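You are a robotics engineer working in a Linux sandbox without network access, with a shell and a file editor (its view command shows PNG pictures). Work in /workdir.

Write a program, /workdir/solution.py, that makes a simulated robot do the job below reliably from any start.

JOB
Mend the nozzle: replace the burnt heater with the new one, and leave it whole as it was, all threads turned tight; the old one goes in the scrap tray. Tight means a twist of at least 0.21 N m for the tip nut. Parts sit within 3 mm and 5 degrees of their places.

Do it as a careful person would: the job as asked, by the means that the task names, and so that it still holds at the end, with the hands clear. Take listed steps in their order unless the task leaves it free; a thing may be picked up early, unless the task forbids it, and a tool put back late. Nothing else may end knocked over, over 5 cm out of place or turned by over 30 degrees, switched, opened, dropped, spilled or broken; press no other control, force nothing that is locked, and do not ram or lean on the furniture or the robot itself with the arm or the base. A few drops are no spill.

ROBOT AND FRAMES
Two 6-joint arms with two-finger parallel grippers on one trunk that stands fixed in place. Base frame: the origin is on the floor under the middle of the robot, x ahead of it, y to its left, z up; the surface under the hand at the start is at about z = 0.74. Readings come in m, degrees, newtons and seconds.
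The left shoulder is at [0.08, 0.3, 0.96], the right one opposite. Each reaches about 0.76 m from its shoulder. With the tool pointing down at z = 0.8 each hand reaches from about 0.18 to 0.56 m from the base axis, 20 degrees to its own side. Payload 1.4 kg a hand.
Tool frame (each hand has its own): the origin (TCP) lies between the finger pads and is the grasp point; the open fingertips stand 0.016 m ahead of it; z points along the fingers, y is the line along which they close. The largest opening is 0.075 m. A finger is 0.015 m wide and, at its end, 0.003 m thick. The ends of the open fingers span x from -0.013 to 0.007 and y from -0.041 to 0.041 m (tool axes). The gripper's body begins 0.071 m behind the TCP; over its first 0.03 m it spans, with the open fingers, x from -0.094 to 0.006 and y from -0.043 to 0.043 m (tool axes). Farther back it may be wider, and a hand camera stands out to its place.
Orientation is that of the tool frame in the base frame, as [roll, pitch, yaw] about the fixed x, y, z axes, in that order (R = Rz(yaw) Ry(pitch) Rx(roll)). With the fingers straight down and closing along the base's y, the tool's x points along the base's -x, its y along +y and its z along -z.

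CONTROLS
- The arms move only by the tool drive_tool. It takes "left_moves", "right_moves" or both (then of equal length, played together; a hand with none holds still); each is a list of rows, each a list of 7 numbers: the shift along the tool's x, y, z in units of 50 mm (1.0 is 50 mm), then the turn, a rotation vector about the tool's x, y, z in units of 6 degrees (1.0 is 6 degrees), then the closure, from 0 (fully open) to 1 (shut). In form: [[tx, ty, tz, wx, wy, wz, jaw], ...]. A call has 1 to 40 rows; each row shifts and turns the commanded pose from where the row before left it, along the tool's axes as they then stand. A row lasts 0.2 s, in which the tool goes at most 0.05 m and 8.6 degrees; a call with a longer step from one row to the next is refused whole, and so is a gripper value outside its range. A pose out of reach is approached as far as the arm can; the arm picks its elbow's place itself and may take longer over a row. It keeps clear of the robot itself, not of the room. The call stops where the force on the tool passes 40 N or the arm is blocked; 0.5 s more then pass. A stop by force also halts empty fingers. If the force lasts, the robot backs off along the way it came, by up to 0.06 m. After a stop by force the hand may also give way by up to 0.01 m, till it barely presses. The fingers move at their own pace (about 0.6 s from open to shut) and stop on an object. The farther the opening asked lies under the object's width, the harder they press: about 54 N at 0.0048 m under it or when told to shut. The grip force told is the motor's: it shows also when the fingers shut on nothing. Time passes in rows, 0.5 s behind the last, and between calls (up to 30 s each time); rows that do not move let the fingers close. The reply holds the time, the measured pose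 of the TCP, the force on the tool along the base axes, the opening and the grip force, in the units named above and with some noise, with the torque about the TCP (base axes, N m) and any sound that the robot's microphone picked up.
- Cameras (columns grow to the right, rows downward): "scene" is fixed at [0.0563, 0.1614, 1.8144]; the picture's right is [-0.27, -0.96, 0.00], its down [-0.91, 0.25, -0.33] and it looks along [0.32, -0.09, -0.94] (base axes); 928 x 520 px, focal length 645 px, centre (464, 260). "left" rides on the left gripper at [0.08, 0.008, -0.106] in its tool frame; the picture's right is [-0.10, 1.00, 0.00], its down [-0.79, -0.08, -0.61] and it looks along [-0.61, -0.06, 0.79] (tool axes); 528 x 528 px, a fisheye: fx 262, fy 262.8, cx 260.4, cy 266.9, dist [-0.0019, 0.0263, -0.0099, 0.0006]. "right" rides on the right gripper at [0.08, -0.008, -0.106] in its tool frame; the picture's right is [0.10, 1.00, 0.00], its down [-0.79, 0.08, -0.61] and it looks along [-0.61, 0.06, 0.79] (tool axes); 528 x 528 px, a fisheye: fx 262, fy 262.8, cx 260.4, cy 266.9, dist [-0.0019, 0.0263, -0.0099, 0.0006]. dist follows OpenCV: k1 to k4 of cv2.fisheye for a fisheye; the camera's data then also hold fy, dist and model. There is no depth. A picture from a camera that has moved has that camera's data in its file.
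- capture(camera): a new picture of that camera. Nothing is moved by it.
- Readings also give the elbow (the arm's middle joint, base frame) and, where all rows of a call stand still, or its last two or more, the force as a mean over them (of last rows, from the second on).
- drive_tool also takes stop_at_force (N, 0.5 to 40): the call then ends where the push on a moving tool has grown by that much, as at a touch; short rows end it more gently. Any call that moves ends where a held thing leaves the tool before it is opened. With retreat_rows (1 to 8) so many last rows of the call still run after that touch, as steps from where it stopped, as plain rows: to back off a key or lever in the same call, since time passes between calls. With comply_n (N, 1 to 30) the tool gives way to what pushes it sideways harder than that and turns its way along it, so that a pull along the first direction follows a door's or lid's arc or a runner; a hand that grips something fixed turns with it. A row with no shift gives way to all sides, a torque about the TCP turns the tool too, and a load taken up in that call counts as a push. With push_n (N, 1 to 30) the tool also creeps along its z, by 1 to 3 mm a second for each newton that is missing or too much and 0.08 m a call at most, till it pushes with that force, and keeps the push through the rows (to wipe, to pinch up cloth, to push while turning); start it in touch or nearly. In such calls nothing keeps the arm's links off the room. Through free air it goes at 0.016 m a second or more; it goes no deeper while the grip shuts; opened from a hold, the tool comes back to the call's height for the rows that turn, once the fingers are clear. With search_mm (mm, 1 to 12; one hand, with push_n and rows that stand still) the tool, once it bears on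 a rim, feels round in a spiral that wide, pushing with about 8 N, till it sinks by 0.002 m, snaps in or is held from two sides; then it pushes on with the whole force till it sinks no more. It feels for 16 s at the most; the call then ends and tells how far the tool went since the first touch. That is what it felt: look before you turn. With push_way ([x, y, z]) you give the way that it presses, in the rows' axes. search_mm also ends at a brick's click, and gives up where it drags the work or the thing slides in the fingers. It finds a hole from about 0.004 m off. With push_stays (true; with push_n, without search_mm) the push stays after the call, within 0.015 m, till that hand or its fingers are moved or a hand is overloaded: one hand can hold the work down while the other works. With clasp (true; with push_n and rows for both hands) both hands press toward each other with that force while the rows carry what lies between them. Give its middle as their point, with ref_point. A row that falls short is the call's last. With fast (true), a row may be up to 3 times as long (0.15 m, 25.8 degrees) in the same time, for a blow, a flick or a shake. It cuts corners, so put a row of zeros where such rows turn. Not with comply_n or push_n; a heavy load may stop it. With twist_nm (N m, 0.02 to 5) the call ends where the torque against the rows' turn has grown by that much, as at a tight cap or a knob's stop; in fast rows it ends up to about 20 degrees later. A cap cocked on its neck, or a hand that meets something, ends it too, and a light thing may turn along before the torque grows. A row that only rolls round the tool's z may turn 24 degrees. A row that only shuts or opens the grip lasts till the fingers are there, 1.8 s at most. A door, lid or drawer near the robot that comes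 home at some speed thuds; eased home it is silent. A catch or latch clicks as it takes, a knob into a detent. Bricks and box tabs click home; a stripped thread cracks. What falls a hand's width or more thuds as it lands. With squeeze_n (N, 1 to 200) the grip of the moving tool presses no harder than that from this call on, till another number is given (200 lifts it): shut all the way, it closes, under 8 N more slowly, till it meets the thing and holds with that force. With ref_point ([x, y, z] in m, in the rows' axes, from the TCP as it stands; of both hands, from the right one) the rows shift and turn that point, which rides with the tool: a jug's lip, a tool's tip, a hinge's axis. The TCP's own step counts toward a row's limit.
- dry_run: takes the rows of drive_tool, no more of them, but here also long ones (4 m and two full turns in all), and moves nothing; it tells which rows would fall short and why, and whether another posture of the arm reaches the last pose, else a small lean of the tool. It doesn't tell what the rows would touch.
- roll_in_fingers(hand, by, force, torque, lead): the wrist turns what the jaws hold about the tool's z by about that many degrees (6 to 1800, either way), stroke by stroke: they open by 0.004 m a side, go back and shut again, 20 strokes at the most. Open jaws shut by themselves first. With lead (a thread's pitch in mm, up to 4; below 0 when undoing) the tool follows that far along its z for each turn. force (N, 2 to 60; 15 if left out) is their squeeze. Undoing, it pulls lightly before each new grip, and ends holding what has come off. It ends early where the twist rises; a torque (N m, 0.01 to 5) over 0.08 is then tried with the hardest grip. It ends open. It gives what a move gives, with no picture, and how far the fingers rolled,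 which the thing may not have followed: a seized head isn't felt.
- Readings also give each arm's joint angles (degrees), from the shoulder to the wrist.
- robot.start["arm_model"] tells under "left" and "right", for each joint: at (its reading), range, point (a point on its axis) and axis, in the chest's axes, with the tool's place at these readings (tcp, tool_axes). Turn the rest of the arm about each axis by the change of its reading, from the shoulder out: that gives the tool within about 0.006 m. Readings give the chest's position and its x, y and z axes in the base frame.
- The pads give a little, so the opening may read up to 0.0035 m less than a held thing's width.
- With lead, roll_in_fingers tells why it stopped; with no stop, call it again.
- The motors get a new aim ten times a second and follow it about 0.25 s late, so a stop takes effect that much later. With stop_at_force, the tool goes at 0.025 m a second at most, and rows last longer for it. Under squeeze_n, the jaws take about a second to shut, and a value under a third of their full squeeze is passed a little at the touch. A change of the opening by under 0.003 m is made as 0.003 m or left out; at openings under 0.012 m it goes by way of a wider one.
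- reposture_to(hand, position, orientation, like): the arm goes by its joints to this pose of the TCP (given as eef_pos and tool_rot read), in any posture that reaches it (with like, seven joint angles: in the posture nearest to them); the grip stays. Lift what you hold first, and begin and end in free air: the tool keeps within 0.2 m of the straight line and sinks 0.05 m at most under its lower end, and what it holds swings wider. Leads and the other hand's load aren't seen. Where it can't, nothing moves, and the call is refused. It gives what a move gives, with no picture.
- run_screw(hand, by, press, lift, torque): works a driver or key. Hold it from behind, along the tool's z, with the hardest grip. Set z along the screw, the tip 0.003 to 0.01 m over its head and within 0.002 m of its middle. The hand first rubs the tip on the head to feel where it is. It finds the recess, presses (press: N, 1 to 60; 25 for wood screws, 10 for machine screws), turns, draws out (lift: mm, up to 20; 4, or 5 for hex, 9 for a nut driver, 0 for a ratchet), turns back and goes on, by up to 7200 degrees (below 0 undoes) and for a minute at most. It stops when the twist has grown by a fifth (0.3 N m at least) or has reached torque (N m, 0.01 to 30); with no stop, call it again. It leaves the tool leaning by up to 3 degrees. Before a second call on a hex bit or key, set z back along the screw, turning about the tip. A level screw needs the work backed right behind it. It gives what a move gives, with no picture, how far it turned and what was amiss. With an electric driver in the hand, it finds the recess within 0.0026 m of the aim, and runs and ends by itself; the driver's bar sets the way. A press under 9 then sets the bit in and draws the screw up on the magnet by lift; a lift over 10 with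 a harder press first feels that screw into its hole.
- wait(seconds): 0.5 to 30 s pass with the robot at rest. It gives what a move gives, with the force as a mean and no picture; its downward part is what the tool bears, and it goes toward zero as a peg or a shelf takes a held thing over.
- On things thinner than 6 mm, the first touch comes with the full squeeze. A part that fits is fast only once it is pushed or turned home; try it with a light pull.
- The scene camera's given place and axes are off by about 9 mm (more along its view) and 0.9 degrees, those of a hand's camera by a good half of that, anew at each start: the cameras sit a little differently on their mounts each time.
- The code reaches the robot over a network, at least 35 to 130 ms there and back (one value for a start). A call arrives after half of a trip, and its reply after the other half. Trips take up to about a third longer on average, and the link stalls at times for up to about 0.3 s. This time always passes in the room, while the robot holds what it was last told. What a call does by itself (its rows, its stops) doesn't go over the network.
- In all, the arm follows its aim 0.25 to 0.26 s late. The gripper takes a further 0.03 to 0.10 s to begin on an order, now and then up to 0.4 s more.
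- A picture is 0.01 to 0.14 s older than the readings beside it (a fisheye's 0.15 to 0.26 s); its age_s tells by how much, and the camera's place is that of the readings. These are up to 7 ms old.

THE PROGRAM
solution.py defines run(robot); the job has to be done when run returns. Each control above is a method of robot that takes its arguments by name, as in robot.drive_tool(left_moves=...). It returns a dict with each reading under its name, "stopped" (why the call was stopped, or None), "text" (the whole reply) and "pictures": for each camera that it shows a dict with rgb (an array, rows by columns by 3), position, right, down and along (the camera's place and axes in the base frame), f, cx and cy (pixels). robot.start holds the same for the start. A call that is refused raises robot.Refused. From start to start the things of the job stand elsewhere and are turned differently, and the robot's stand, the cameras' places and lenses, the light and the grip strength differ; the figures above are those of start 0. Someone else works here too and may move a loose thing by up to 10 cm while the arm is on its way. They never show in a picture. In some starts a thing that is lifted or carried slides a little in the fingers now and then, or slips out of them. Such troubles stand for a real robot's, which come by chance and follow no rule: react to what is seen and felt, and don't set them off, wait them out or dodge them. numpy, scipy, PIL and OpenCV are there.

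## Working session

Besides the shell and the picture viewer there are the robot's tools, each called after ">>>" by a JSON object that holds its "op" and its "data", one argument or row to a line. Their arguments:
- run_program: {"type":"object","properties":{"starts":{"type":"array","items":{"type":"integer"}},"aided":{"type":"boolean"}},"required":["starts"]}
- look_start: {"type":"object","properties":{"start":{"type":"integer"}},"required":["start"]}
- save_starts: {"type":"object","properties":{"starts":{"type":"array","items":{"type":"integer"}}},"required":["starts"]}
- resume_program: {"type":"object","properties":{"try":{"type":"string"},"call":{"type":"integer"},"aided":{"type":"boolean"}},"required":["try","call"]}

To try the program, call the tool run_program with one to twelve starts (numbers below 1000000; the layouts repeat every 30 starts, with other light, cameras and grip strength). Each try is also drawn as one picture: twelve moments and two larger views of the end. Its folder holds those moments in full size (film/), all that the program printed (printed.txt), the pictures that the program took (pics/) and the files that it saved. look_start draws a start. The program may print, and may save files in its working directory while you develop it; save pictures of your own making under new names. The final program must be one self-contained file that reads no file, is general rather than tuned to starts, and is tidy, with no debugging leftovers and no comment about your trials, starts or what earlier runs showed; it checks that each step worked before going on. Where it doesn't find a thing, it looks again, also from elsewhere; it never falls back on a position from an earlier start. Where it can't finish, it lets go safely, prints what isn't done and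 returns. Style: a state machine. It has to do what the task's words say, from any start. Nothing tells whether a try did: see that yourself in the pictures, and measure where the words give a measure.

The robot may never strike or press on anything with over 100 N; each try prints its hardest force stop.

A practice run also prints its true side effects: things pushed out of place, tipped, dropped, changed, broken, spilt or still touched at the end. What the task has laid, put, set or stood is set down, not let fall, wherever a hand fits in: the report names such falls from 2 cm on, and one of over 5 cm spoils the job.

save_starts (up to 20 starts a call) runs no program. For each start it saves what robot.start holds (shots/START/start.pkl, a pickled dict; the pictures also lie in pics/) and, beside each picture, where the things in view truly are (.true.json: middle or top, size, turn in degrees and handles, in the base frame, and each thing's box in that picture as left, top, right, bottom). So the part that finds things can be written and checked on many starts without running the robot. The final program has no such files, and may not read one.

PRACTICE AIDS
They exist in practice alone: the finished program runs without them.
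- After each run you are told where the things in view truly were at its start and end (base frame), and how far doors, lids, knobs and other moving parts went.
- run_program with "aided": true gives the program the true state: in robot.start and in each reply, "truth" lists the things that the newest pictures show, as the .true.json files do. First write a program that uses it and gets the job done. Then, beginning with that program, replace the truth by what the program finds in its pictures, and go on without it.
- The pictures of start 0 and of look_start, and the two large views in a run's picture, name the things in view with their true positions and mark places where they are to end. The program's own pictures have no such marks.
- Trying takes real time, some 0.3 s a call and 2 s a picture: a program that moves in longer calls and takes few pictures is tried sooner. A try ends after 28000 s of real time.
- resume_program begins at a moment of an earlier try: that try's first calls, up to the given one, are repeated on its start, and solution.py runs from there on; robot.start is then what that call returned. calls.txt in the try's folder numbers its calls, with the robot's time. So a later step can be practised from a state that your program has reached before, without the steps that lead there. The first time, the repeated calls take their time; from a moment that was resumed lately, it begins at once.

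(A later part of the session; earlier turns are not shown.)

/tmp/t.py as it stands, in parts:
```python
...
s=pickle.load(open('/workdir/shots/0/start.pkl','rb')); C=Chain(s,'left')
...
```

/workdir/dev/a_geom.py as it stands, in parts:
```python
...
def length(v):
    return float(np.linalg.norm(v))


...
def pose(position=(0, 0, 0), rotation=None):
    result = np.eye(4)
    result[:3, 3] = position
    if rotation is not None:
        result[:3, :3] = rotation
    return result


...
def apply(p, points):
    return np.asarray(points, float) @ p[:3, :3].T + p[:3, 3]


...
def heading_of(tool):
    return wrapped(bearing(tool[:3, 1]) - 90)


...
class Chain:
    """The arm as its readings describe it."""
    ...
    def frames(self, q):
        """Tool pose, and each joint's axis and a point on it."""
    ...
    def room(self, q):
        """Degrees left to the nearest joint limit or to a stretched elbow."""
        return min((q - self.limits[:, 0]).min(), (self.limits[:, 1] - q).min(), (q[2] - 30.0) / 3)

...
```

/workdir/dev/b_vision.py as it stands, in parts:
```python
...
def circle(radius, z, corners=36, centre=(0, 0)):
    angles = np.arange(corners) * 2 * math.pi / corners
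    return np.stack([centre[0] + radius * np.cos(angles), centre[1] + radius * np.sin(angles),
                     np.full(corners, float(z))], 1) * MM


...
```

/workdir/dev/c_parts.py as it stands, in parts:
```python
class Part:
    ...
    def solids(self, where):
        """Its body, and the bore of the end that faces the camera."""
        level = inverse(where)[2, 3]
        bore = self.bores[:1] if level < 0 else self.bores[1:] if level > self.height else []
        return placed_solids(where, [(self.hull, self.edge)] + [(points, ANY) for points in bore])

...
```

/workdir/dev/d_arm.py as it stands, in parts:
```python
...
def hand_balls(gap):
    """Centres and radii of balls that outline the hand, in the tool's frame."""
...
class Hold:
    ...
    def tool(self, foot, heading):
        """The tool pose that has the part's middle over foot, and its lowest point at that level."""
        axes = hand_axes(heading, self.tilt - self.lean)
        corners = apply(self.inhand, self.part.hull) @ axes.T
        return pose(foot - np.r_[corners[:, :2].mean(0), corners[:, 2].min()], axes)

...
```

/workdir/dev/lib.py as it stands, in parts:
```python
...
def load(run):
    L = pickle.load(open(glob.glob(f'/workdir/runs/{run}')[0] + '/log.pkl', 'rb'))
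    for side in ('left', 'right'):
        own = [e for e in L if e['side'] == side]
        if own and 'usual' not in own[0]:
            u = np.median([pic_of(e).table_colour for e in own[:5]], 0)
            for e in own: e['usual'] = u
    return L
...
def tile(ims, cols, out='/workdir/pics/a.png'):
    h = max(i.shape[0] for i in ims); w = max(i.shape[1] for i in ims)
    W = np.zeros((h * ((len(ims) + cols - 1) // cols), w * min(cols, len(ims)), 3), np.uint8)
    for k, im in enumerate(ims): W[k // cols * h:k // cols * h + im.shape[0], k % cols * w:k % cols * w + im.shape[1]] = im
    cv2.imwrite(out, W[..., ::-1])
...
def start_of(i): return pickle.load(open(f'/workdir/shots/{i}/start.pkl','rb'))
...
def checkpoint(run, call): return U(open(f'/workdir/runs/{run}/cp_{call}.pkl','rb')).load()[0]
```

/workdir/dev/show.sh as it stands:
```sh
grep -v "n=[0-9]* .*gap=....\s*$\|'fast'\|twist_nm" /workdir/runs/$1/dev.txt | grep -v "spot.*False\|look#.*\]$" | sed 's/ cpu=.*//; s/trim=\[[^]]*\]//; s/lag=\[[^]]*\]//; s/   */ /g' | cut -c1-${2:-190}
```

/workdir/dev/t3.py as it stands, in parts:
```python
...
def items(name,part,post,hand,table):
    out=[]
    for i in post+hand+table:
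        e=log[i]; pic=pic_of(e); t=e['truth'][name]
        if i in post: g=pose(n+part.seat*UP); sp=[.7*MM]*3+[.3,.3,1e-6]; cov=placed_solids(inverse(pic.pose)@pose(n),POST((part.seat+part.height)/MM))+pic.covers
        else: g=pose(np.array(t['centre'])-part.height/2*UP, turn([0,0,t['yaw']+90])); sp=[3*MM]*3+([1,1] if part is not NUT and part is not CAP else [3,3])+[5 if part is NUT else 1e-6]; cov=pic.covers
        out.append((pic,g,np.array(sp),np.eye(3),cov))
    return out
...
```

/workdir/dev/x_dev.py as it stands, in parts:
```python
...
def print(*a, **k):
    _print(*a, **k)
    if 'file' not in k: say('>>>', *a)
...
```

View /workdir/runs/033_start27/film.png

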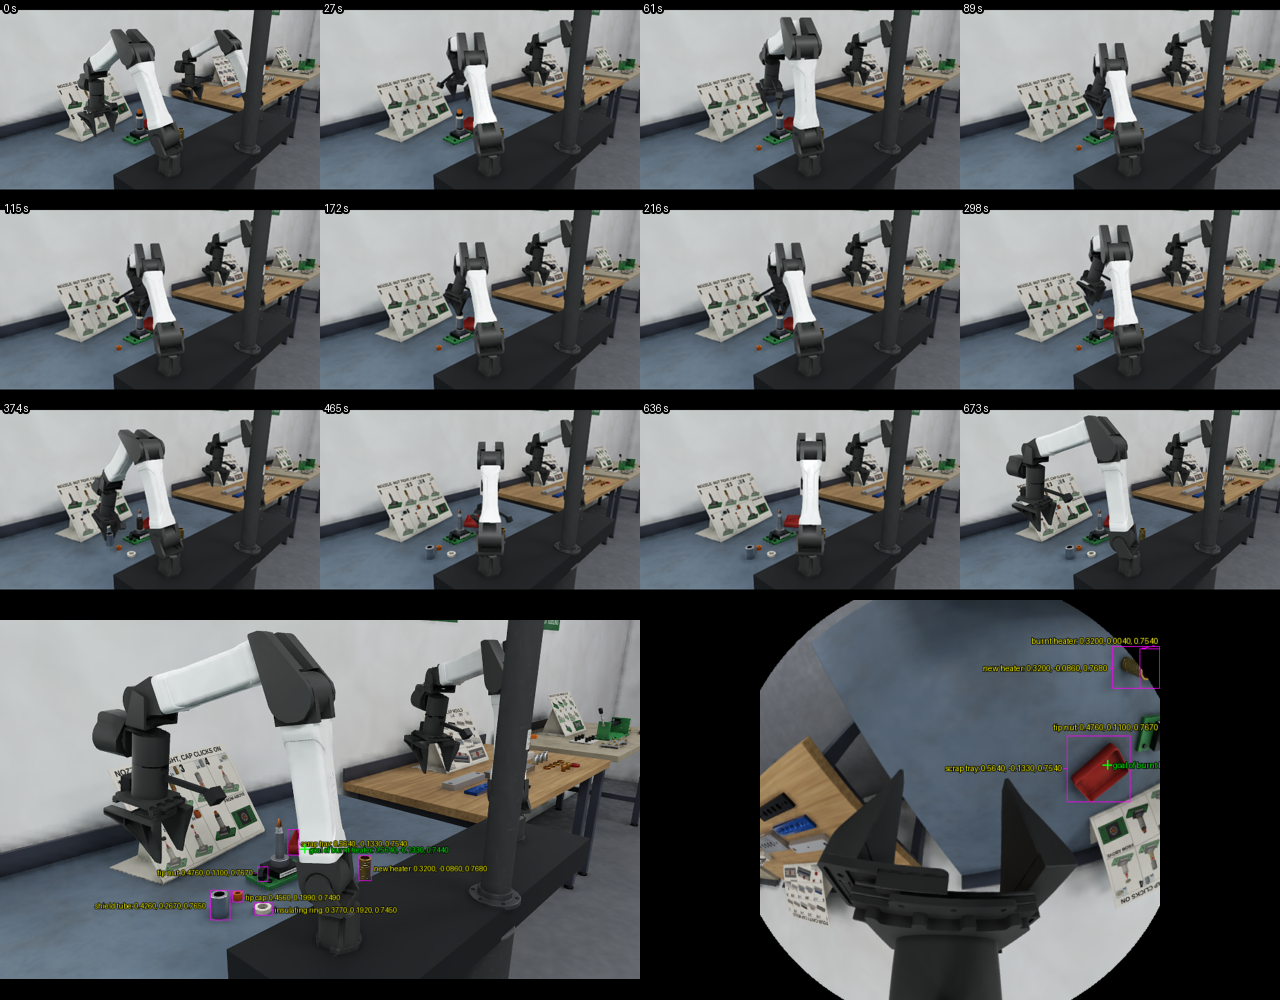

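```bash
cd /workdir/dev; sed -n 120,260p a_geom.py; cat > t19.py <<'E'
from lib import *
job = checkpoint('033_start27', 332)
a = job.arm
print(a.q, a.pose[:3,3], heading_of(a.pose), job.post)
print(a.chain.frames(a.q))
print(a.chain.points, a.chain.axes, a.chain.limits)
print(job.room.solids.keys())
E
python3 t19.py
```

```text
        rotation, shift = np.eye(3), np.zeros(3)
        axes, points = np.empty((6, 3)), np.empty((6, 3))
        for j in range(6):
            axes[j] = rotation @ self.axes[j]
            points[j] = rotation @ self.points[j] + shift
            rotation = rotation @ turn(self.axes[j] * (q[j] - self.rest[j]))
            shift = points[j] - rotation @ self.points[j]
        return pose(shift, rotation) @ self.tool, axes, points

    def forward(self, q):
        return self.frames(q)[0]

    def jacobian(self, q):
        """Step of the tool (m, degrees) for a degree of each joint."""
        tool, axes, points = self.frames(q)
        return tool, np.vstack([np.radians(np.cross(axes, tool[:3, 3] - points).T), axes.T])

    def solve(self, goal, q=None):
        """Joint angles for a tool pose, and whether they reach it."""
        q = self.rest.copy() if q is None else np.array(q, float)
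        weight = np.array([200.0] * 3 + [1.0] * 3)
        for _ in range(40):
            tool, jac = self.jacobian(q)
            error = difference(goal, tool) * weight
            if np.abs(error).max() < 2e-3:
                return q, True
            jac = jac * weight[:, None]
            step = np.linalg.solve(jac.T @ jac + 1e-4 * np.eye(6), jac.T @ error)
            q = q + step * min(1.0, 20.0 / np.abs(step).max())
            q[2] = max(q[2], 18.0)
        return q, False

    def within_limits(self, q):
        return np.clip(q, self.limits[:, 0] + 0.3, self.limits[:, 1] - 0.3)

    def room(self, q):
        """Degrees left to the nearest joint limit or to a stretched elbow."""
        return min((q - self.limits[:, 0]).min(), (self.limits[:, 1] - q).min(), (q[2] - 30.0) / 3)

    def weight_torques(self, q):
        tool, axes, points = self.frames(q)
        centres = np.array([(points[1] + points[2]) / 2, (points[2] + points[3]) / 2,
                            (points[3] + points[4]) / 2, points[5], apply(tool, [-0.035, 0, -0.09])])
        weights = -9.81 * np.array([1.4, 1.0, 0.45, 0.4, 0.7])
        torques = np.zeros(6)
        for j in range(1, 5):
            lever = weights[j - 1:] @ (centres[j - 1:] - points[j])
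            torques[j] = axes[j, 0] * lever[1] - axes[j, 1] * lever[0]
        return torques


class Calibration:
    """Joint offsets, sag and a shift, fitted to hand poses seen by the camera."""

    PRIOR = np.r_[np.zeros(9), 0.07, 0.2, 0.5, 1.3]
    SPREAD = np.r_[3, 0.8, 0.8, 3, 2, 2, 20, 20, 10, 0.03, 0.12, 0.15, 0.25]
    NOISE = np.array([1.2 * MM] * 3 + [0.2] * 3)
    PLAY = -0.16

    def __init__(self, chain):
        self.chain = chain
        self.values = self.PRIOR.copy()
        self.sightings = []
        self.trim = np.zeros(6)

    def real_joints(self, q, side):
        sag = np.r_[0, self.values[9:], 0] * self.chain.weight_torques(q)
        return q + self.values[:6] + sag + np.r_[self.PLAY * side, np.zeros(5)]

    def modelled(self, q, side):
        return shifted(self.chain.forward(self.real_joints(q, side)), self.values[6:9] * MM)

    def forward(self, q, side):
        """Real tool pose; side tells which way the first joint last moved."""
        return nudged(self.modelled(q, side), self.trim)

    def solve(self, goal, q, side=0.0):
        """The readings at which the real tool is at the goal."""
        goal = shifted(nudged(goal, -self.trim), -self.values[6:9] * MM)
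        real, reached = self.chain.solve(goal, self.real_joints(q, side))
        for _ in range(3):
            q = q + real - self.real_joints(q, side)
        return q, reached

    def learn(self, q, side, seen, trust=0.9):
        """Take in a sighting; trust is the share of what the model then misses that is kept as trim."""
        self.sightings = [s for s in self.sightings if np.abs(s[0] - q).max() > 4][-24:]
        self.sightings.append((q.copy(), side, seen))
        for _ in range(2):
            rows = [np.diag(1 / self.SPREAD)]
            errors = [(self.PRIOR - self.values) / self.SPREAD]
            for joints, way, where in self.sightings:
                jac = self.chain.jacobian(self.real_joints(joints, way))[1]
                sag = (jac * self.chain.weight_torques(joints))[:, 1:5]
                rows.append(np.hstack([jac, np.eye(6)[:, :3] * MM, sag]) / self.NOISE[:, None])
                errors.append(difference(where, self.modelled(joints, way)) / self.NOISE)
            self.values = self.values + np.linalg.lstsq(np.vstack(rows), np.concatenate(errors), rcond=None)[0]
        self.trim = trust * difference(seen, self.modelled(q, side))


[30.3747 44.5448 95.6936 47.9125 55.2601 79.256 ] [ 0.3147 -0.0034  0.8109] 50.55406887704268 [0.4768 0.0535 0.74  ]
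(array([[-0.499 , -0.7746, -0.3887,  0.3164],
       [-0.6433,  0.6316, -0.4328, -0.0013],
       [ 0.5807,  0.0341, -0.8134,  0.8153],
       [ 0.    ,  0.    ,  0.    ,  1.    ]]), array([[ 0.    ,  0.    , -1.    ],
       [ 0.5056,  0.8628,  0.    ],
       [ 0.5056,  0.8628, -0.    ],
       [ 0.5056,  0.8628,  0.    ],
       [ 0.8541, -0.5005, -0.1418],
       [ 0.3887,  0.4328,  0.8134]]), array([[0.06  , 0.3   , 0.9191],
       [0.0772, 0.2899, 0.96  ],
       [0.237 , 0.1963, 1.1482],
       [0.4119, 0.0937, 0.9982],
       [0.4367, 0.0792, 0.9194],
       [0.3893, 0.0837, 0.8963]]))
[[0.06   0.3    0.9191]
 [0.08   0.3001 0.96  ]
 [0.1979 0.3008 1.1962]
 [0.4402 0.3022 1.126 ]
 [0.4804 0.3025 1.0524]
 [0.4413 0.3027 1.0168]] [[ 0.      0.     -1.    ]
 [-0.006   1.      0.    ]
 [-0.006   1.      0.    ]
 [-0.006   1.      0.    ]
 [ 0.9999  0.006   0.0094]
 [-0.0093 -0.0129  0.9999]] [[-148.  173.]
 [ -88.  118.]
 [   2.  175.]
 [ -88.   88.]
 [   2.  178.]
 [-118.  118.]]
dict_keys(['pedestal', 'plate', 'block', 'post', 'leaflet', 'front wall', 'back wall', 'left wall', 'right wall', <lib.Part object at 0x7f76f2ec83b0>, <lib.Part object at 0x7f76f978fb60>, <lib.Part object at 0x7f76f3151810>, <lib.Part object at 0x7f76f3151950>, <lib.Part object at 0x7f76f314d350>])
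```

```bash
cd /workdir/dev; ls /workdir/shots | tr '\n' ' '; cat > t20.py <<'E'
from lib import *
ims=[]
for i in (27,0,3,7,13,20):
    try: s=start_of(i)
    except Exception as e: print(i,e); continue
    d=s['pictures']['scene']; C=np.array(d['position']); R=np.array([d['right'],d['down'],d['along']])
    ch=Chain(s,'left'); tool,axes,pts=ch.frames(ch.rest)
    z=3
    def pr(p):
        v=R@(p-C); return np.array([d['f']*v[0]/v[2]+d['cx'],d['f']*v[1]/v[2]+d['cy']]), v[2]
    im=cv2.resize((255*(np.asarray(d['rgb'])/255)**.5).astype(np.uint8),None,fx=z,fy=z,interpolation=cv2.INTER_CUBIC)
    B=[(pts[4]+axes[4]*.025,.042),(pts[3],.045),((pts[3]+pts[2])/2,.04),((pts[3]*3+pts[2])/4,.04)]
    B+=[(apply(tool,b[:3]),b[3]) for b in hand_balls(.075) if b[3]>.01]
    for k,(p,r) in enumerate(B):
        c,dep=pr(p); cv2.circle(im,tuple(int(x) for x in c*z),int(d['f']*r/dep*z),(255,0,255) if k<4 else (0,255,0),1)
    for p in list(pts)+[tool[:3,3]]:
        c,dep=pr(p); cv2.circle(im,tuple(int(x) for x in c*z),2,(255,255,0),-1)
    c,_=pr(pts[5]); c=(c*z).astype(int); c=np.clip(c,[300,330],[im.shape[1]-300,im.shape[0]-330])
    print(i,C.round(2))
    ims.append(cv2.resize(im[c[1]-330:c[1]+330,c[0]-300:c[0]+300],None,fx=.75,fy=.75))
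tile(ims,3)
E
python3 t20.py
```

```text
0 1 10 11 12 13 14 15 16 17 18 19 2 20 21 22 23 24 25 26 27 28 29 3 4 5 6 7 8 9 27 [-0.39  0.8   1.28]
0 [0.06 0.16 1.81]
3 [-0.05  0.85  1.68]
7 [0.1  0.31 1.61]
13 [ 0.12 -0.77  1.77]
20 [-0.11 -0.47  1.93]
```

View /workdir/pics/a.png

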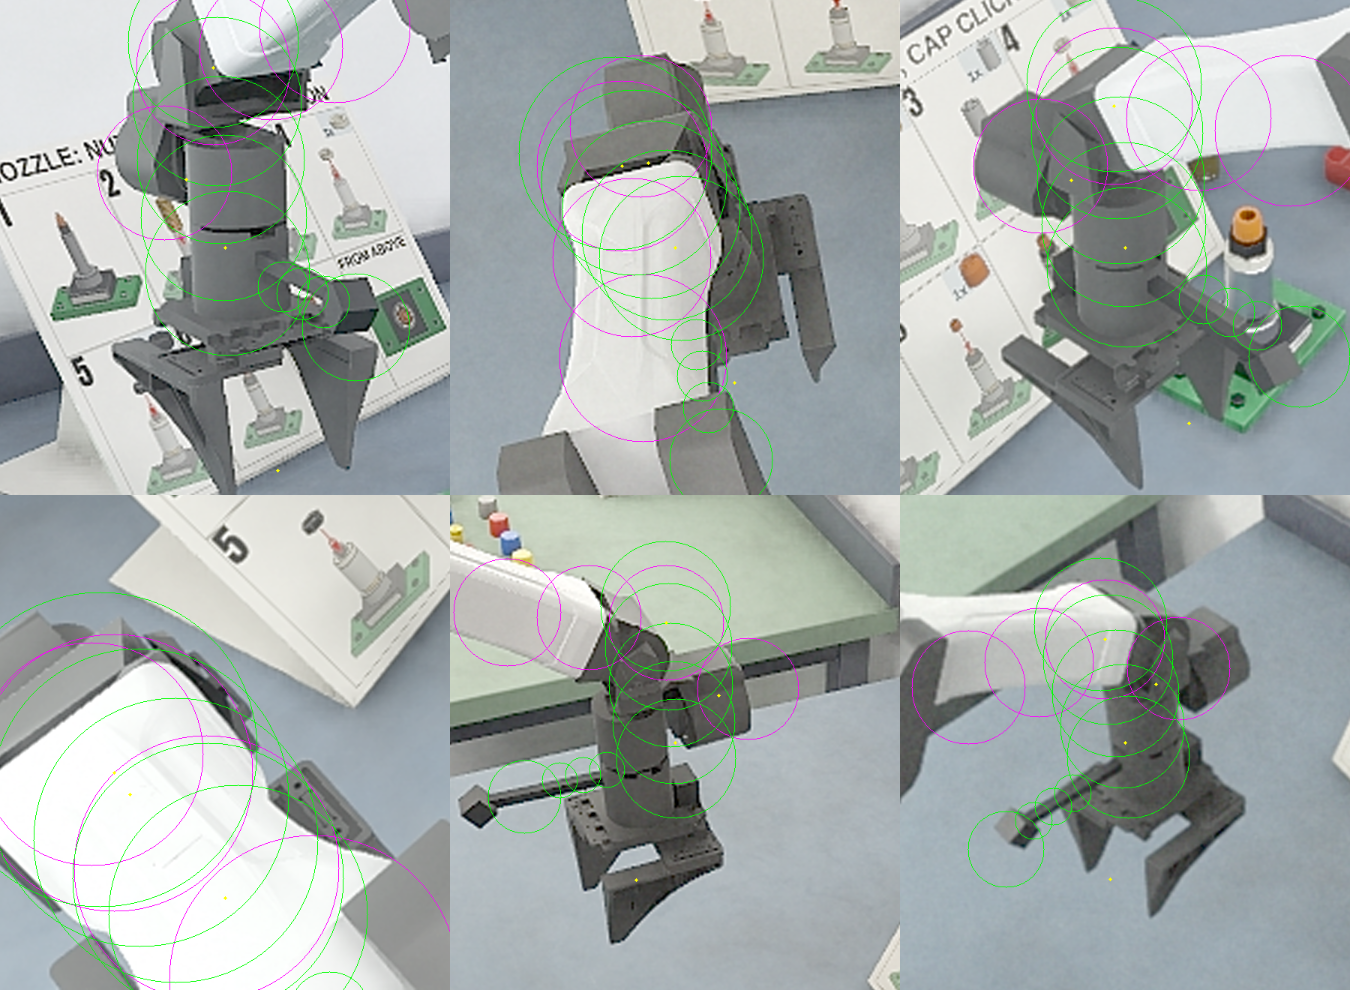

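```bash
cd /workdir/dev; sh show.sh 033_start26 230 | sed -n '/test drop) the burnt/,$p' | head -14; echo; sh show.sh 033_start3 200 | grep -n "ring\|cap" | grep -v "== \(take_off\|draw_off\|park\)" | head -50
```

```text
[ 251 392.7] >>> Trouble: (test drop) the burnt heater has left the fingers.
[ 251 392.7] == recover part=burnt heater arm=left stack=0
[ 254 395.8] == seek part=burnt heater arm=left stack=0
[ 257 399.5] spot burnt heater r=0.3 -> True [446.3 58.8 753.9] axis=[-0.8 0.6 0. ] err=[-0.2 0.1 -1. ] truetilt=90 scores=[(0.76, 0), (0.76, 0), (0.75, 0), (0.75, 0)]
[ 257 399.5] == pick_up part=burnt heater arm=left stack=0
[ 261 407.5] spot burnt heater r=0.025 -> True [446.5 58.6 753.7] axis=[-0.8 0.6 0.01] err=[ 0.1 0.1 -1. ] truetilt=90 scores=[(0.72, 0), (0.72, 0), (0.11, 0), (0.08, 0)]
[ 264 410.5] spot burnt heater r=0.025 -> True [446.6 59.3 754.6] axis=[-0.8 0.6 0. ] err=[ 0.2 0.9 -0.3] truetilt=90 scores=[(0.65, 0), (0.62, 0), (0.11, 0), (0.08, 0)]
[ 269 418.2] l n=0 grip=[ -52.1 -116.1 12.9] hd=-81.7 F=[0. 0. 1.] Mz=0.02 gap=28.9 {'squeeze_n': 40}
[ 272 421.0] look#31 sighted=True held share=0.26 foot_in_tool=[-17.6 20. 11.5] axis=[ 0.669 -0.702 -0.245] lean=88.5 foot=[ -34.2 -130.5 70.7] err=[ 3.6 -14.1 0.4] truetilt=89
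[ 272 421.0] == park part=burnt heater arm=left stack=0
[ 275 427.6] look#32 sighted=False held share=0.26 foot_in_tool=[-17.6 20. 11.5] axis=[ 0.669 -0.702 -0.245] lean=89.4 foot=[ -99.4 -181.4 72.5] err=[11.1 -9.5 1.8] truetilt=89
[ 278 431.2] look#33 sighted=True held share=0.20 foot_in_tool=[-17.6 20. 11.5] axis=[ 0.669 -0.702 -0.245] lean=89.7 foot=[-101.5 -137.7 72.4] err=[11.2 -9.7 -1.5] truetilt=89
[ 281 434.9] look#34 sighted=False held share=0.12 foot_in_tool=[-17.6 20. 11.5] axis=[ 0.669 -0.702 -0.245] lean=89.4 foot=[-144.3 -207. 74.9] err=[ 9.2 -12.5 -0.8] truetilt=89
[ 284 438.4] look#35 sighted=False held share=0.15 foot_in_tool=[-17.6 20. 11.5] axis=[ 0.669 -0.702 -0.245] lean=89.7 foot=[-100.3 -169.3 77.2] err=[12.4 -9. -0.6] truetilt=91

1:[ 0 0.0] drops {('park', 'tip cap'): [0.3653906547132397], ('park', 'tip nut'): [0.18921438191032774], ('put_on', 'insulating ring'): [0.8359865700488626], ('park', 'burnt heater'): [0.195688953110104
9:[ 22 39.0] on_post tip cap at [ -0.2 -0.2 131.2] yaw=0.0 lean=0.5 score=0.71 true z=132.5 yaw=30.0 tilt=0
16:[ 34 53.5] >>> Trouble: (test drop) the tip cap has left the fingers.
17:[ 34 53.5] == recover part=tip cap arm=left stack=4
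18:[ 37 56.5] == seek part=tip cap arm=left stack=4
19:[ 64 105.8] spot tip cap r=0.3 -> True [431. 581.7 751.2] axis=[ 0.59 0.81 -0. ] err=[-0.8 3.9 0.1] truetilt=90 scores=[(0.41, 0), (0.4, 0), (0.34, -1), (0.0, 0)]
55:[ 214 346.0] on_post insulating ring at [ -0.5 0.1 107.2] yaw=60.0 lean=0.5 score=0.53 true z=108.0 yaw=30.0 tilt=0
61:[ 238 374.5] spot insulating ring r=0.025 -> True [415.6 239.8 738.9] axis=[ 0.01 -0. 1. ] err=[ 0.5 1.1 -1.1] truetilt=0 scores=[(0.89, 1)]
167:[ 609 1021.0] == pick_up part=insulating ring arm=left stack=2
168:[ 613 1028.5] >>> Trouble: the insulating ring isn't where it was.
169:[ 613 1028.5] == recover part=insulating ring arm=left stack=2
170:[ 615 1030.5] == seek part=insulating ring arm=left stack=2
171:[ 633 1072.1] spot insulating ring r=0.3 -> True [584.1 25.4 757.4] axis=[ 0.08 1. -0.01] err=[ 405.1 -109.6 12.4] truetilt=0 scores=[(0.45, 0), (0.0, 0), (0.0, 0), (0.0, 0)]
172:[ 633 1072.1] == pick_up part=insulating ring arm=left stack=2
173:[ 633 1072.1] >>> Trouble: no hand can get at the insulating ring.
174:[ 633 1072.1] == recover part=insulating ring arm=left stack=2
175:[ 635 1076.5] == seek part=insulating ring arm=left stack=2
176:[ 677 1182.3] spot insulating ring r=0.3 -> True [705.4 25.5 758.8] axis=[-0.08 1. 0.01] err=[ 525.6 -109.6 13.9] truetilt=0 scores=[(0.56, 0), (0.27, 0), (0.17, 0), (0.0, 0)]
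177:[ 677 1182.3] == pick_up part=insulating ring arm=left stack=2
178:[ 677 1182.3] >>> Trouble: no hand can get at the insulating ring.
179:[ 677 1182.3] == recover part=insulating ring arm=left stack=2
180:[ 679 1186.2] == seek part=insulating ring arm=left stack=2
181:[ 685 1198.3] spot insulating ring r=0.3 -> True [650.5 26.3 759. ] axis=[-0.02 1. -0. ] err=[ 471. -108.7 14. ] truetilt=0 scores=[(0.48, 0), (0.44, 0), (0.42, 0), (0.0, 0)]
182:[ 685 1198.3] == pick_up part=insulating ring arm=left stack=2
183:[ 685 1198.3] >>> Trouble: no hand can get at the insulating ring.
184:[ 685 1198.3] == recover part=insulating ring arm=left stack=2
185:[ 687 1202.1] == seek part=insulating ring arm=left stack=2
186:[ 705 1243.1] spot insulating ring r=0.3 -> True [584.5 25.3 757.7] axis=[ 0.09 1. -0.01] err=[ 405.5 -109.7 12.7] truetilt=0 scores=[(0.56, 0), (0.0, 0), (0.0, 0), (0.0, 0)]
187:[ 705 1243.1] == pick_up part=insulating ring arm=left stack=2
188:[ 705 1243.1] >>> Trouble: no hand can get at the insulating ring.
189:[ 705 1243.1] == recover part=insulating ring arm=left stack=2
190:[ 707 1247.7] == seek part=insulating ring arm=left stack=2
191:[ 725 1290.8] spot insulating ring r=0.3 -> True [753.7 9.6 758.8] axis=[ 0.07 1. -0. ] err=[ 574.6 -125.4 13.8] truetilt=0 scores=[(0.5, 0), (0.44, 0), (0.0, 0), (0.0, 0)]
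192:[ 725 1290.8] == pick_up part=insulating ring arm=left stack=2
193:[ 725 1290.8] >>> Trouble: no hand can get at the insulating ring.
194:[ 725 1290.8] == recover part=insulating ring arm=left stack=2
195:[ 727 1295.6] == seek part=insulating ring arm=left stack=2
196:[ 812 1509.7] == seek part=insulating ring arm=right stack=2
197:[ 898 1711.2] >>> The insulating ring is nowhere to be seen.
198:[ 898 1711.2] == wind_up part=insulating ring arm=right stack=2
199:[ 901 1719.3] >>> Not done: the insulating ring isn't fitted; the tip nut isn't fitted; the tip cap isn't fitted; the tip nut isn't tightened.
```

View /workdir/runs/033_start3/film.png

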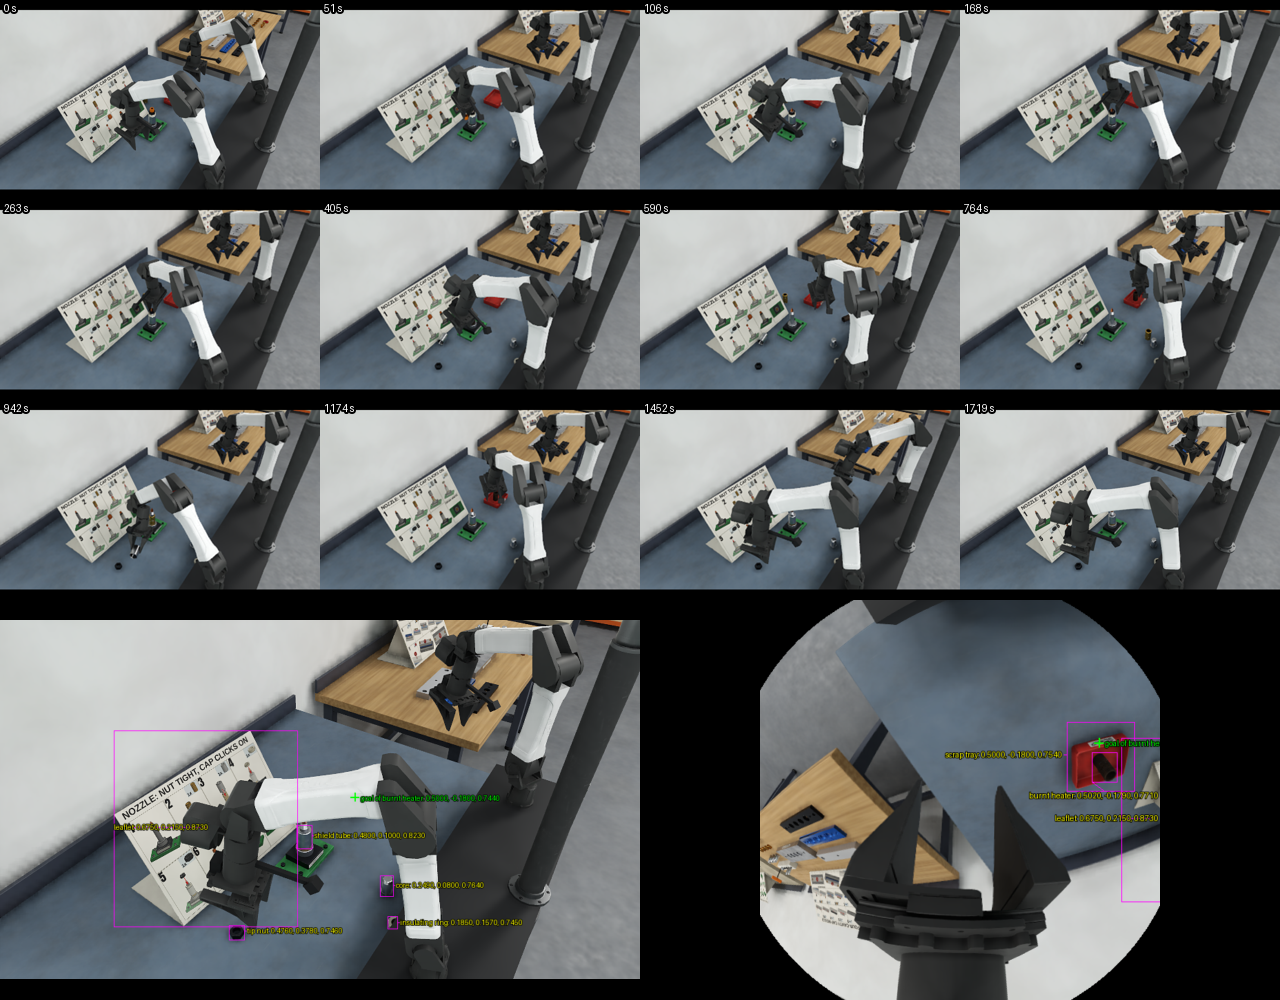

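```bash
cd /workdir/dev; cat > t21.py <<'E'
from lib import *
import sys
L = load(sys.argv[1])
last={}
for k,e in enumerate(L):
    for n,t in e['truth'].items():
        if 'centre' not in t or (e['hold'] and e['hold'][0]==n): continue
        c=np.array(t['centre'])
        if n not in last or length(c-last[n])>0.004: print(k,e['call'],e['tag'],n,c,t.get('tilt'))
        last[n]=c
E
python3 t21.py 033_start3 | tail -42;  sh show.sh 033_start3 200 | sed -n '140,167p'
```

```text
0 9 survey new heater [ 0.646 -0.066  0.768] 0
0 9 survey shield tube [0.48  0.1   0.823] 0
0 9 survey insulating ring [0.48  0.1   0.853] 0
0 9 survey tip nut [0.48  0.1   0.865] 0
0 9 survey tip cap [0.48  0.1   0.881] 0
0 9 survey burnt heater [0.48  0.1   0.817] 0
0 9 survey core [0.249 0.08  0.764] 0
0 9 survey leaflet [0.675 0.215 0.873] 0
0 9 survey scrap tray [ 0.5   -0.18   0.754] 0
7 40 seek tip cap [0.478 0.579 0.751] 90
23 209 seek tip nut [0.476 0.378 0.746] 0
28 238 park insulating ring [0.428 0.236 0.745] 0
32 261 seek shield tube [0.559 0.246 0.759] 90
32 261 seek insulating ring [0.185 0.157 0.745] 0
45 310 seek burnt heater [ 0.27  -0.126  0.755] 90
50 337 park burnt heater [ 0.338 -0.006  0.767] 180
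56 376 scrap burnt heater [ 0.502 -0.179  0.771] 180
62 408 park new heater [ 0.355 -0.022  0.768] 0
66 432 seek new heater [0.295 0.051 0.767] 180
91 609 leave_on new heater [0.48  0.1   0.817] 180
91 609 leave_on shield tube [0.48  0.1   0.823] 0
[ 494 842.5] spot shield tube r=0.025 -> True [535.2 284. 758.6] 
[ 499 848.8] l n=0 grip=[ 65.7 152.9 19.6] hd=-4.7 F=[-1. -0. 0.] Mz=0.03 gap=58.8 {'squeeze_n': 40}
[ 502 851.5] == park part=shield tube arm=left stack=1
[ 511 865.4] !! stopped in row 4 (left hand): the held thing left the tool; the commanded pose is now the measured one ['stopped in row 4 (left hand): the held thing left the tool; the commanded pose 
[ 511 865.4] >>> Trouble: the shield tube has left the fingers.
[ 511 865.4] == recover part=shield tube arm=left stack=1
[ 514 869.2] == seek part=shield tube arm=left stack=1
[ 518 874.8] spot shield tube r=0.3 -> True [408.9 290.6 756.5] 
[ 518 874.8] == pick_up part=shield tube arm=left stack=1
[ 522 896.2] spot shield tube r=0.025 -> True [389.5 337.5 756.7] 
[ 523 897.8] == pick_up part=shield tube arm=left stack=1
[ 527 907.4] spot shield tube r=0.025 -> True [405.1 290.7 757.3] 
[ 528 908.9] == pick_up part=shield tube arm=left stack=1
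[ 532 918.6] spot shield tube r=0.025 -> True [389.5 337.1 757.1] 
[ 533 920.3] == pick_up part=shield tube arm=left stack=1
[ 537 929.8] spot shield tube r=0.025 -> True [387.1 338.1 757.6] 
[ 540 932.8] spot shield tube r=0.025 -> True [392.5 339.9 757.5] 
[ 545 939.6] l n=0 grip=[-73.8 199.4 15.7] hd=-68.8 F=[ 0. -0. -1.] Mz=0.01 gap=36.6 {'squeeze_n': 40}
[ 548 942.2] == park part=shield tube arm=left stack=1
[ 562 963.4] spot shield tube r=0.075 -> True [473.5 289.5 740.4] 
[ 562 963.4] == pick_up part=shield tube arm=left stack=1
[ 566 972.1] spot shield tube r=0.025 -> True [475. 289.3 739.9] 
[ 569 974.9] spot shield tube r=0.025 -> True [474.3 289.2 739.9] 
[ 575 982.3] l n=0 grip=[ -2.3 181.2 34.2] hd=-1.7 F=[-1. 0. 1.] Mz=-0.02 gap=36.3 {'squeeze_n': 40}
[ 578 985.0] == put_on part=shield tube arm=left stack=1
[ 604 1016.4] == leave_on part=shield tube arm=left stack=1
[ 609 1021.0] on_post shield tube at [-0.7 0.1 56.3] yaw=0.0 lean=0.8 score=0.47 true z=58.0 yaw=25.0 tilt=0
[ 609 1021.0] == pick_up part=insulating ring arm=left stack=2
```

```bash
cd /workdir/runs; ls -d 0[12]*_* 03*_* | wc -l; for d in 01[5-9]_* 02*_* 03*_*; do [ -f $d/dev.txt ] && awk -v d=$d '/== /{st=$0} /has left the fingers/ && !/test drop/{sub(/.*== /,"",st); sub(/ cpu.*/,"",st); print d, $1,$2,$3, st}' $d/dev.txt; done | cut -c1-140; cat /workdir/runs/033_start3/printed.txt | tail -12 | cut -c1-300
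```

```text
67
019_start5 [ 183 289.6] park part=insulating ring arm=left stack=2
023_start3 [ 256 415.3] pick_up part=burnt heater arm=right stack=0
024_start1 [ 555 756.7] put_on part=tip nut arm=left stack=3
024_start12 [ 374 552.9] pick_up part=tip nut arm=left stack=3
024_start21 [ 456 727.4] pick_up part=new heater arm=left stack=0
024_start4 [ 207 337.0] draw_off part=shield tube arm=left stack=2
031_start13 [ 357 517.3] put_on part=shield tube arm=left stack=1
031_start16 [ 220 329.7] park part=insulating ring arm=left stack=2
031_start23 [ 330 518.9] pick_up part=new heater arm=left stack=0
033_start28 [ 271 420.2] draw_off part=burnt heater arm=left stack=1
033_start3 [ 254 398.8] park part=shield tube arm=left stack=1
033_start3 [ 511 865.4] park part=shield tube arm=left stack=1
Trouble: (test drop) the burnt heater has left the fingers.
Trouble: (test drop) the new heater has left the fingers.
Trouble: the shield tube has left the fingers.
Trouble: the insulating ring isn't where it was.
Trouble: no hand can get at the insulating ring.
Trouble: no hand can get at the insulating ring.
Trouble: no hand can get at the insulating ring.
Trouble: no hand can get at the insulating ring.
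Trouble: no hand can get at the insulating ring.
The insulating ring is nowhere to be seen.
Not done: the insulating ring isn't fitted; the tip nut isn't fitted; the tip cap isn't fitted; the tip nut isn't tightened.
end wind_up clock 1719.3 calls 901
```

```bash
cd /workdir/dev; cat b_vision.py
```

```text
# ---------------------------------------------------------------------------
# Pictures, and fitting the outlines of known shapes to them
# ---------------------------------------------------------------------------
# What marks a shape's edge: weights of the fall of red, green and blue on leaving it, and of any change at all.
GREEN = np.array([-0.3, 1.0, -0.7, 0.0])
DARK = np.array([-0.3, -0.6, -0.1, 0.0])
BLACK = np.array([-0.2, -0.4, -0.4, 0.0])
RED = np.array([0.7, -0.8, -0.7, 0.0])
COPPER = np.array([0.8, -0.1, -0.9, 0.0])
ANY = np.array([0.0, 0.0, 0.0, 0.7])

CELL = 4 * MM
FLOOR = np.stack(np.meshgrid(np.arange(0.16, 0.92, CELL), np.arange(-0.56, 0.62, CELL), [TABLE_Z]), -1)[:, :, 0]


class Picture:
    """A hand camera's picture; pose is the camera's place in the room, usual the table's colour in that camera."""

    def __init__(self, data, usual=None):
        self.data, self.usual = data, usual
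        self.rgb = np.asarray(data["rgb"], np.float32)
        axes = np.array([data["right"], data["down"], data["along"]], float).T
        self.pose = pose(data["position"], Rotation.from_matrix(axes).as_matrix())
        self.focal = np.array([data["f"], data.get("fy", data["f"])], float)
        self.centre = np.array([data["cx"], data["cy"]], float)
        self.dist = np.array(data["dist"], float)
        self.size = np.array(self.rgb.shape[1::-1])
        self.covers = []

    def project(self, points):
        """Pixels of points that are given in the camera's frame."""
        radius = np.hypot(points[..., 0], points[..., 1]) + 1e-12
        theta = np.arctan2(radius, points[..., 2])
        k, t2 = self.dist, theta * theta
        theta = theta * (1 + t2 * (k[0] + t2 * (k[1] + t2 * (k[2] + t2 * k[3]))))
        pixels = points[..., :2] * (theta / radius)[..., None] * self.focal + self.centre
        return np.where(points[..., 2:] > 0, pixels, -1000.0)

    def pixels(self, points):
        """Pixels of points that are given in the room."""
        return self.project(apply(inverse(self.pose), points))

    def shows(self, pixels, margin=5):
        inside = (pixels > margin).all(-1) & (pixels < self.size - 1 - margin).all(-1)
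        return inside & (np.linalg.norm(pixels - self.size / 2, axis=-1) < 0.525 * self.size[0] - margin)

    def covered(self, solids):
        """The same picture, with more solids hiding the room."""
        other = Picture(self.data, self.usual)
        other.pose, other.covers = self.pose, self.covers + [(points, None) for points in solids]
        return other

    @cached_property
    def open_view(self):
        """1 where the picture shows the room, 0 where the hand or its load is."""
        view = self.shows(np.stack(np.meshgrid(*map(np.arange, self.size)), -1)).astype(np.float32)
        for points, _ in self.covers:
            corners = silhouette(points)[0]
            ways = np.roll(corners, -1, 0) - corners
            line = corners[:, None] + np.linspace(0, 1, 8)[:, None] * ways[:, None]
            cv2.fillPoly(view, [np.round(self.project(line.reshape(-1, 3))).astype(np.int32)], 0)
        return cv2.erode(view, np.ones((7, 7), np.uint8))

    @cached_property
    def table_colour(self):
        pixels = self.pixels(FLOOR[20:-20:3, 15:100:3])
        colours = sample(self.rgb, pixels)[sample(self.open_view, pixels) > 0.5]
        if self.usual is not None:
            colours = colours[(np.abs(tones_of(colours, self.usual)) < [0.45, 0.1, 0.06]).all(1)]
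        return np.median(colours, 0) if len(colours) > 30 else self.usual

    @cached_property
    def tones(self):
        return tones_of(cv2.GaussianBlur(self.rgb, (0, 0), 0.8), self.table_colour)

    @cached_property
    def grain(self):
        """The direction of edges as (cos, sin) of twice their normal's angle, short where faint."""
        smooth = cv2.GaussianBlur(np.log(self.rgb + 25), (0, 0), 0.9)
        dx, dy = cv2.Sobel(smooth, cv2.CV_32F, 1, 0), cv2.Sobel(smooth, cv2.CV_32F, 0, 1)
        tensor = np.dstack([(dx * dx).sum(2), (dy * dy).sum(2), (dx * dy).sum(2)])
        xx, yy, xy = cv2.GaussianBlur(tensor, (0, 0), 1.0).transpose(2, 0, 1)
        return np.dstack([xx - yy, 2 * xy]) * (self.open_view / (xx + yy + 0.04))[..., None]

    def edges(self, pixels, normals, colours, reach):
        """Along each outward normal, the place where that colour falls off most."""
        steps = np.arange(-reach - 1.5, reach + 1.51, 0.5)
        line = pixels[:, None] + steps[None, :, None] * normals[:, None]
        along = np.stack([-normals[:, 1], normals[:, 0]], 1)[:, None]
        profile = sum(sample(self.rgb, line + aside * along) for aside in (-0.8, 0, 0.8)) / 3
        change = profile[:, :-4] - profile[:, 4:]
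        fall = np.einsum("nsc,nc->ns", np.dstack([change, np.linalg.norm(change, axis=2)]), colours)
        best = np.argmax(fall[:, 1:-1], 1) + 1
        before, peak, after = (fall[np.arange(len(best)), best + k] for k in (-1, 0, 1))
        offset = steps[best + 2] + 0.25 * (before - after) / np.minimum(before - 2 * peak + after, -1e-6)
        found = (peak >= before) & (peak >= after) & (peak > 6)
        return pixels + np.where(found, offset, 0)[:, None] * normals, found


def tones_of(colours, table):
    """Lightness, warmth and greenness, each as a logarithm against the table's colour."""
    red, green, blue = np.moveaxis(np.log((colours + 8) / (table + 8)), -1, 0)
    return np.stack([(red + green + blue) / 3, red - blue, green - (red + blue) / 2], -1)


def sample(image, pixels):
    """Values of an image at a two-dimensional array of pixels."""
    pixels = np.asarray(pixels, np.float32)
    return cv2.remap(np.asarray(image, np.float32), pixels[..., 0], pixels[..., 1], cv2.INTER_LINEAR)


def circle(radius, z, corners=36, centre=(0, 0)):
    angles = np.arange(corners) * 2 * math.pi / corners
    return np.stack([centre[0] + radius * np.cos(angles), centre[1] + radius * np.sin(angles),
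                     np.full(corners, float(z))], 1) * MM


def lathe(*profile, **shape):
    """Corner points of a convex solid from (radius, height) pairs in mm."""
    return np.vstack([circle(radius, z, **shape) for radius, z in profile])


def block(half_x, half_y, low, high):
    return np.array([[x, y, z] for z in (low, high) for x in (-half_x, half_x) for y in (-half_y, half_y)]) * MM


def placed_solids(where, solids):
    return [(apply(where, points), colour) for points, colour in solids]


def silhouette(points):
    """Outline of a convex solid seen from the origin, and its edges' inward normals."""
    ahead = unit(points.mean(0))
    across = unit(np.cross(ahead, [0.31, 0.9, 0.1]))
    local = points @ np.array([across, np.cross(ahead, across), ahead]).T
    flat = (1000 * local[:, :2] / np.maximum(local[:, 2:], 1e-4)).astype(np.float32)
    outline = points[cv2.convexHull(flat, returnPoints=False)[:, 0]]
    normals = unit(np.cross(outline, np.roll(outline, -1, 0)))
    return outline, normals * np.sign(normals @ ahead)[:, None]


def outline_marks(picture, solids, spacing=2.5):
    """Visible points on the outlines of solids: points, pixel normals, colours.

    A solid is (corner points in the camera's frame, colour). Later solids hide
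    earlier ones; one without a colour only hides.
    """
    outlines = [silhouette(points) for points, _ in solids]
    marks = [(np.zeros((0, 3)), np.zeros((0, 2)), np.zeros((0, 4)))]
    for k, (corners, colour) in enumerate(solids):
        if colour is None or corners[:, 2].min() <= 0:
            continue
        first, inward = outlines[k]
        second = np.roll(first, -1, 0)
        lengths = np.linalg.norm(picture.project(first) - picture.project(second), axis=1) + 1e-9
        ends = np.r_[0, np.cumsum(lengths)]
        places = np.arange(spacing / 2, min(ends[-1], 3000), spacing)
        edge = np.searchsorted(ends, places) - 1
        way = second[edge] - first[edge]
        points = first[edge] + ((places - ends[edge]) / lengths[edge])[:, None] * way
        pixels = picture.project(points)
        along = unit(picture.project(points + 1e-3 * way) - pixels)
        normals = np.stack([along[:, 1], -along[:, 0]], 1)
        normals *= -np.sign(((picture.project(points + 1e-4 * inward[edge]) - pixels) * normals).sum(1))[:, None]
        seen = picture.shows(pixels)
        for _, cover in outlines[k + 1:]:
            seen &= (unit(points) @ cover.T).min(1) < -2.5 / picture.focal[0]
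        marks.append((points[seen], normals[seen], np.tile(colour, (seen.sum(), 1))))
    return [np.vstack(column) for column in zip(*marks)]


def fit_outline(picture, marks_at, placing, spread, reaches):
    """Fit the values from which placing makes a pose in the camera's frame.

    Returns the values, the number of marks that lie on an edge, and their share.
    """
    spread = np.asarray(spread, float)
    values = np.zeros(len(spread))
    hits, total = 0, 1
    for reach in reaches:
        placed = placing(values * spread)
        points, normals, colours = marks_at(placed)
        if len(points) < 8:
            return values * spread, 0, 0.0
        pixels, found = picture.edges(picture.project(points), normals, colours, reach)
        own = apply(inverse(placed), points)[found]
        pixels, normals, total = pixels[found], normals[found], len(points)
        soft = max(0.35, reach / 6)

        def misses(v):
            return ((picture.project(apply(placing(v * spread), own)) - pixels) * normals).sum(1)

        for _ in range(5):
            miss = misses(values)
            jac = np.stack([(misses(values + 1e-3 * e) - miss) / 1e-3 for e in np.eye(len(values))], 1)
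            weight = 1 / (soft ** 2 + miss ** 2) / 4
            normal = jac.T @ (jac * weight[:, None]) + np.eye(len(values))
            values = values - np.linalg.solve(normal, jac.T @ (weight * miss) + values)
        hits = int((np.abs(misses(values)) < 0.8).sum())
    return values * spread, hits, hits / total


# One finger's outline as the hand camera sees it (mm, tool frame, y from the pad's face).
FINGER_OUTLINE = np.array([[-48.14, 1.93, -35.72], [-6.39, -0.11, 12.8], [6.23, 0.22, 15.16],
                           [7.43, 2.59, 14.4], [7.61, 7.4, -13.24], [7.53, 23.43, -51.61]]) * MM
FINGER_TIP = np.vstack([FINGER_OUTLINE[1:5], np.array([[7.5, 0, -13], [-29, 1, -13], [-29, 7, -13]]) * MM])
FINGER_ROOT = np.vstack([FINGER_OUTLINE[[0, 4, 5]], np.array([[7.5, 0, -13], [-29, 1, -13], [7.5, 2, -70],
                                                              [7.5, 26, -70], [-75, 2, -70], [-75, 26, -70]]) * MM])
PALM = block(52, 60, -85, -58) + [-42 * MM, 0, 0]
GRIP_POINT = np.array([0.0, 0.0, 7 * MM])


def on_finger(points, side, gap):
    return points * [1, side, 1] + [0, side * gap / 2, 0]


def hand_solids(gap):
    """The hand in the tool's frame, as solids that hide things."""
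    fingers = [on_finger(piece, side, gap) for side in (1, -1) for piece in (FINGER_TIP, FINGER_ROOT)]
    return [(points, None) for points in fingers + [PALM]]


def fit_mount(picture, mount, gap):
    """Where the camera really sits on the hand, from the open fingers' outlines."""
    def marks_at(tool):
        points, normals = [], []
        for side in (1, -1):
            corners = apply(tool, on_finger(FINGER_OUTLINE, side, gap))
            for edge, (count, begin, end) in enumerate([(34, 0.15, 1), (7, 0, 1), (3, 0, 1), (14, 0, 1), (28, 0, 0.9)]):
                way = corners[edge + 1] - corners[edge]
                line = corners[edge] + np.outer(begin + (end - begin) * (np.arange(count) + 0.5) / count, way)
                along = unit(picture.project(line + 1e-3 * way) - picture.project(line))
                points.append(line)
                normals.append(side * np.stack([along[:, 1], -along[:, 0]], 1))
        points = np.vstack(points)
        return points, np.vstack(normals), np.tile(BLACK, (len(points), 1))

    def placing(step):
        return inverse(mount @ nudged(np.eye(4), step))

    spread = [3 * MM, 3 * MM, 6 * MM, 0.32, 0.32, 0.32]
    step, _, share = fit_outline(picture, marks_at, placing, spread, (24, 16, 10, 6, 3, 2, 2))
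    return inverse(placing(step)), share
```

```bash
cd /workdir/dev; for s in 26 27 28; do python3 t21.py 033_start$s | grep -v survey; python3 t21.py 033_start$s | grep tray; echo; done; for d in /workdir/runs/031_* /workdir/runs/024_*; do python3 t21.py $(basename $d) | grep -v survey | grep "tray\|core\|leaflet" | sed "s/^/$(basename $d) /"; done
```

```text
7 41 seek tip cap [0.436 0.342 0.748] 0
15 184 seek tip nut [0.38  0.475 0.755] 90
19 207 seek insulating ring [0.379 0.324 0.745] 0
24 235 park shield tube [0.436 0.419 0.765] 0
28 257 seek burnt heater [0.437 0.081 0.755] 90
28 257 seek scrap tray [ 0.483 -0.029  0.754] 0
0 9 survey scrap tray [ 0.481 -0.011  0.754] 0
28 257 seek scrap tray [ 0.483 -0.029  0.754] 0

7 43 seek tip cap [0.456 0.199 0.749] 180
15 194 seek tip nut [0.476 0.11  0.767] 90
22 228 park insulating ring [0.377 0.192 0.745] 0
27 258 park shield tube [0.426 0.267 0.765] 0
31 280 seek new heater [ 0.32  -0.086  0.768] 0
31 280 seek burnt heater [ 0.343 -0.067  0.755] 90
31 280 seek scrap tray [ 0.564 -0.133  0.754] 0
36 309 park burnt heater [ 0.354 -0.01   0.755] 90
0 9 survey scrap tray [ 0.546 -0.096  0.754] 0
31 280 seek scrap tray [ 0.564 -0.133  0.754] 0

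8 48 park tip cap [0.421 0.295 0.748] 0
17 202 park tip nut [0.355 0.262 0.746] 0
22 233 park insulating ring [0.386 0.357 0.745] 0
27 260 park shield tube [0.482 0.33  0.765] 0
33 299 seek burnt heater [0.531 0.043 0.774] 43
0 9 survey scrap tray [ 0.565 -0.006  0.754] 0
```

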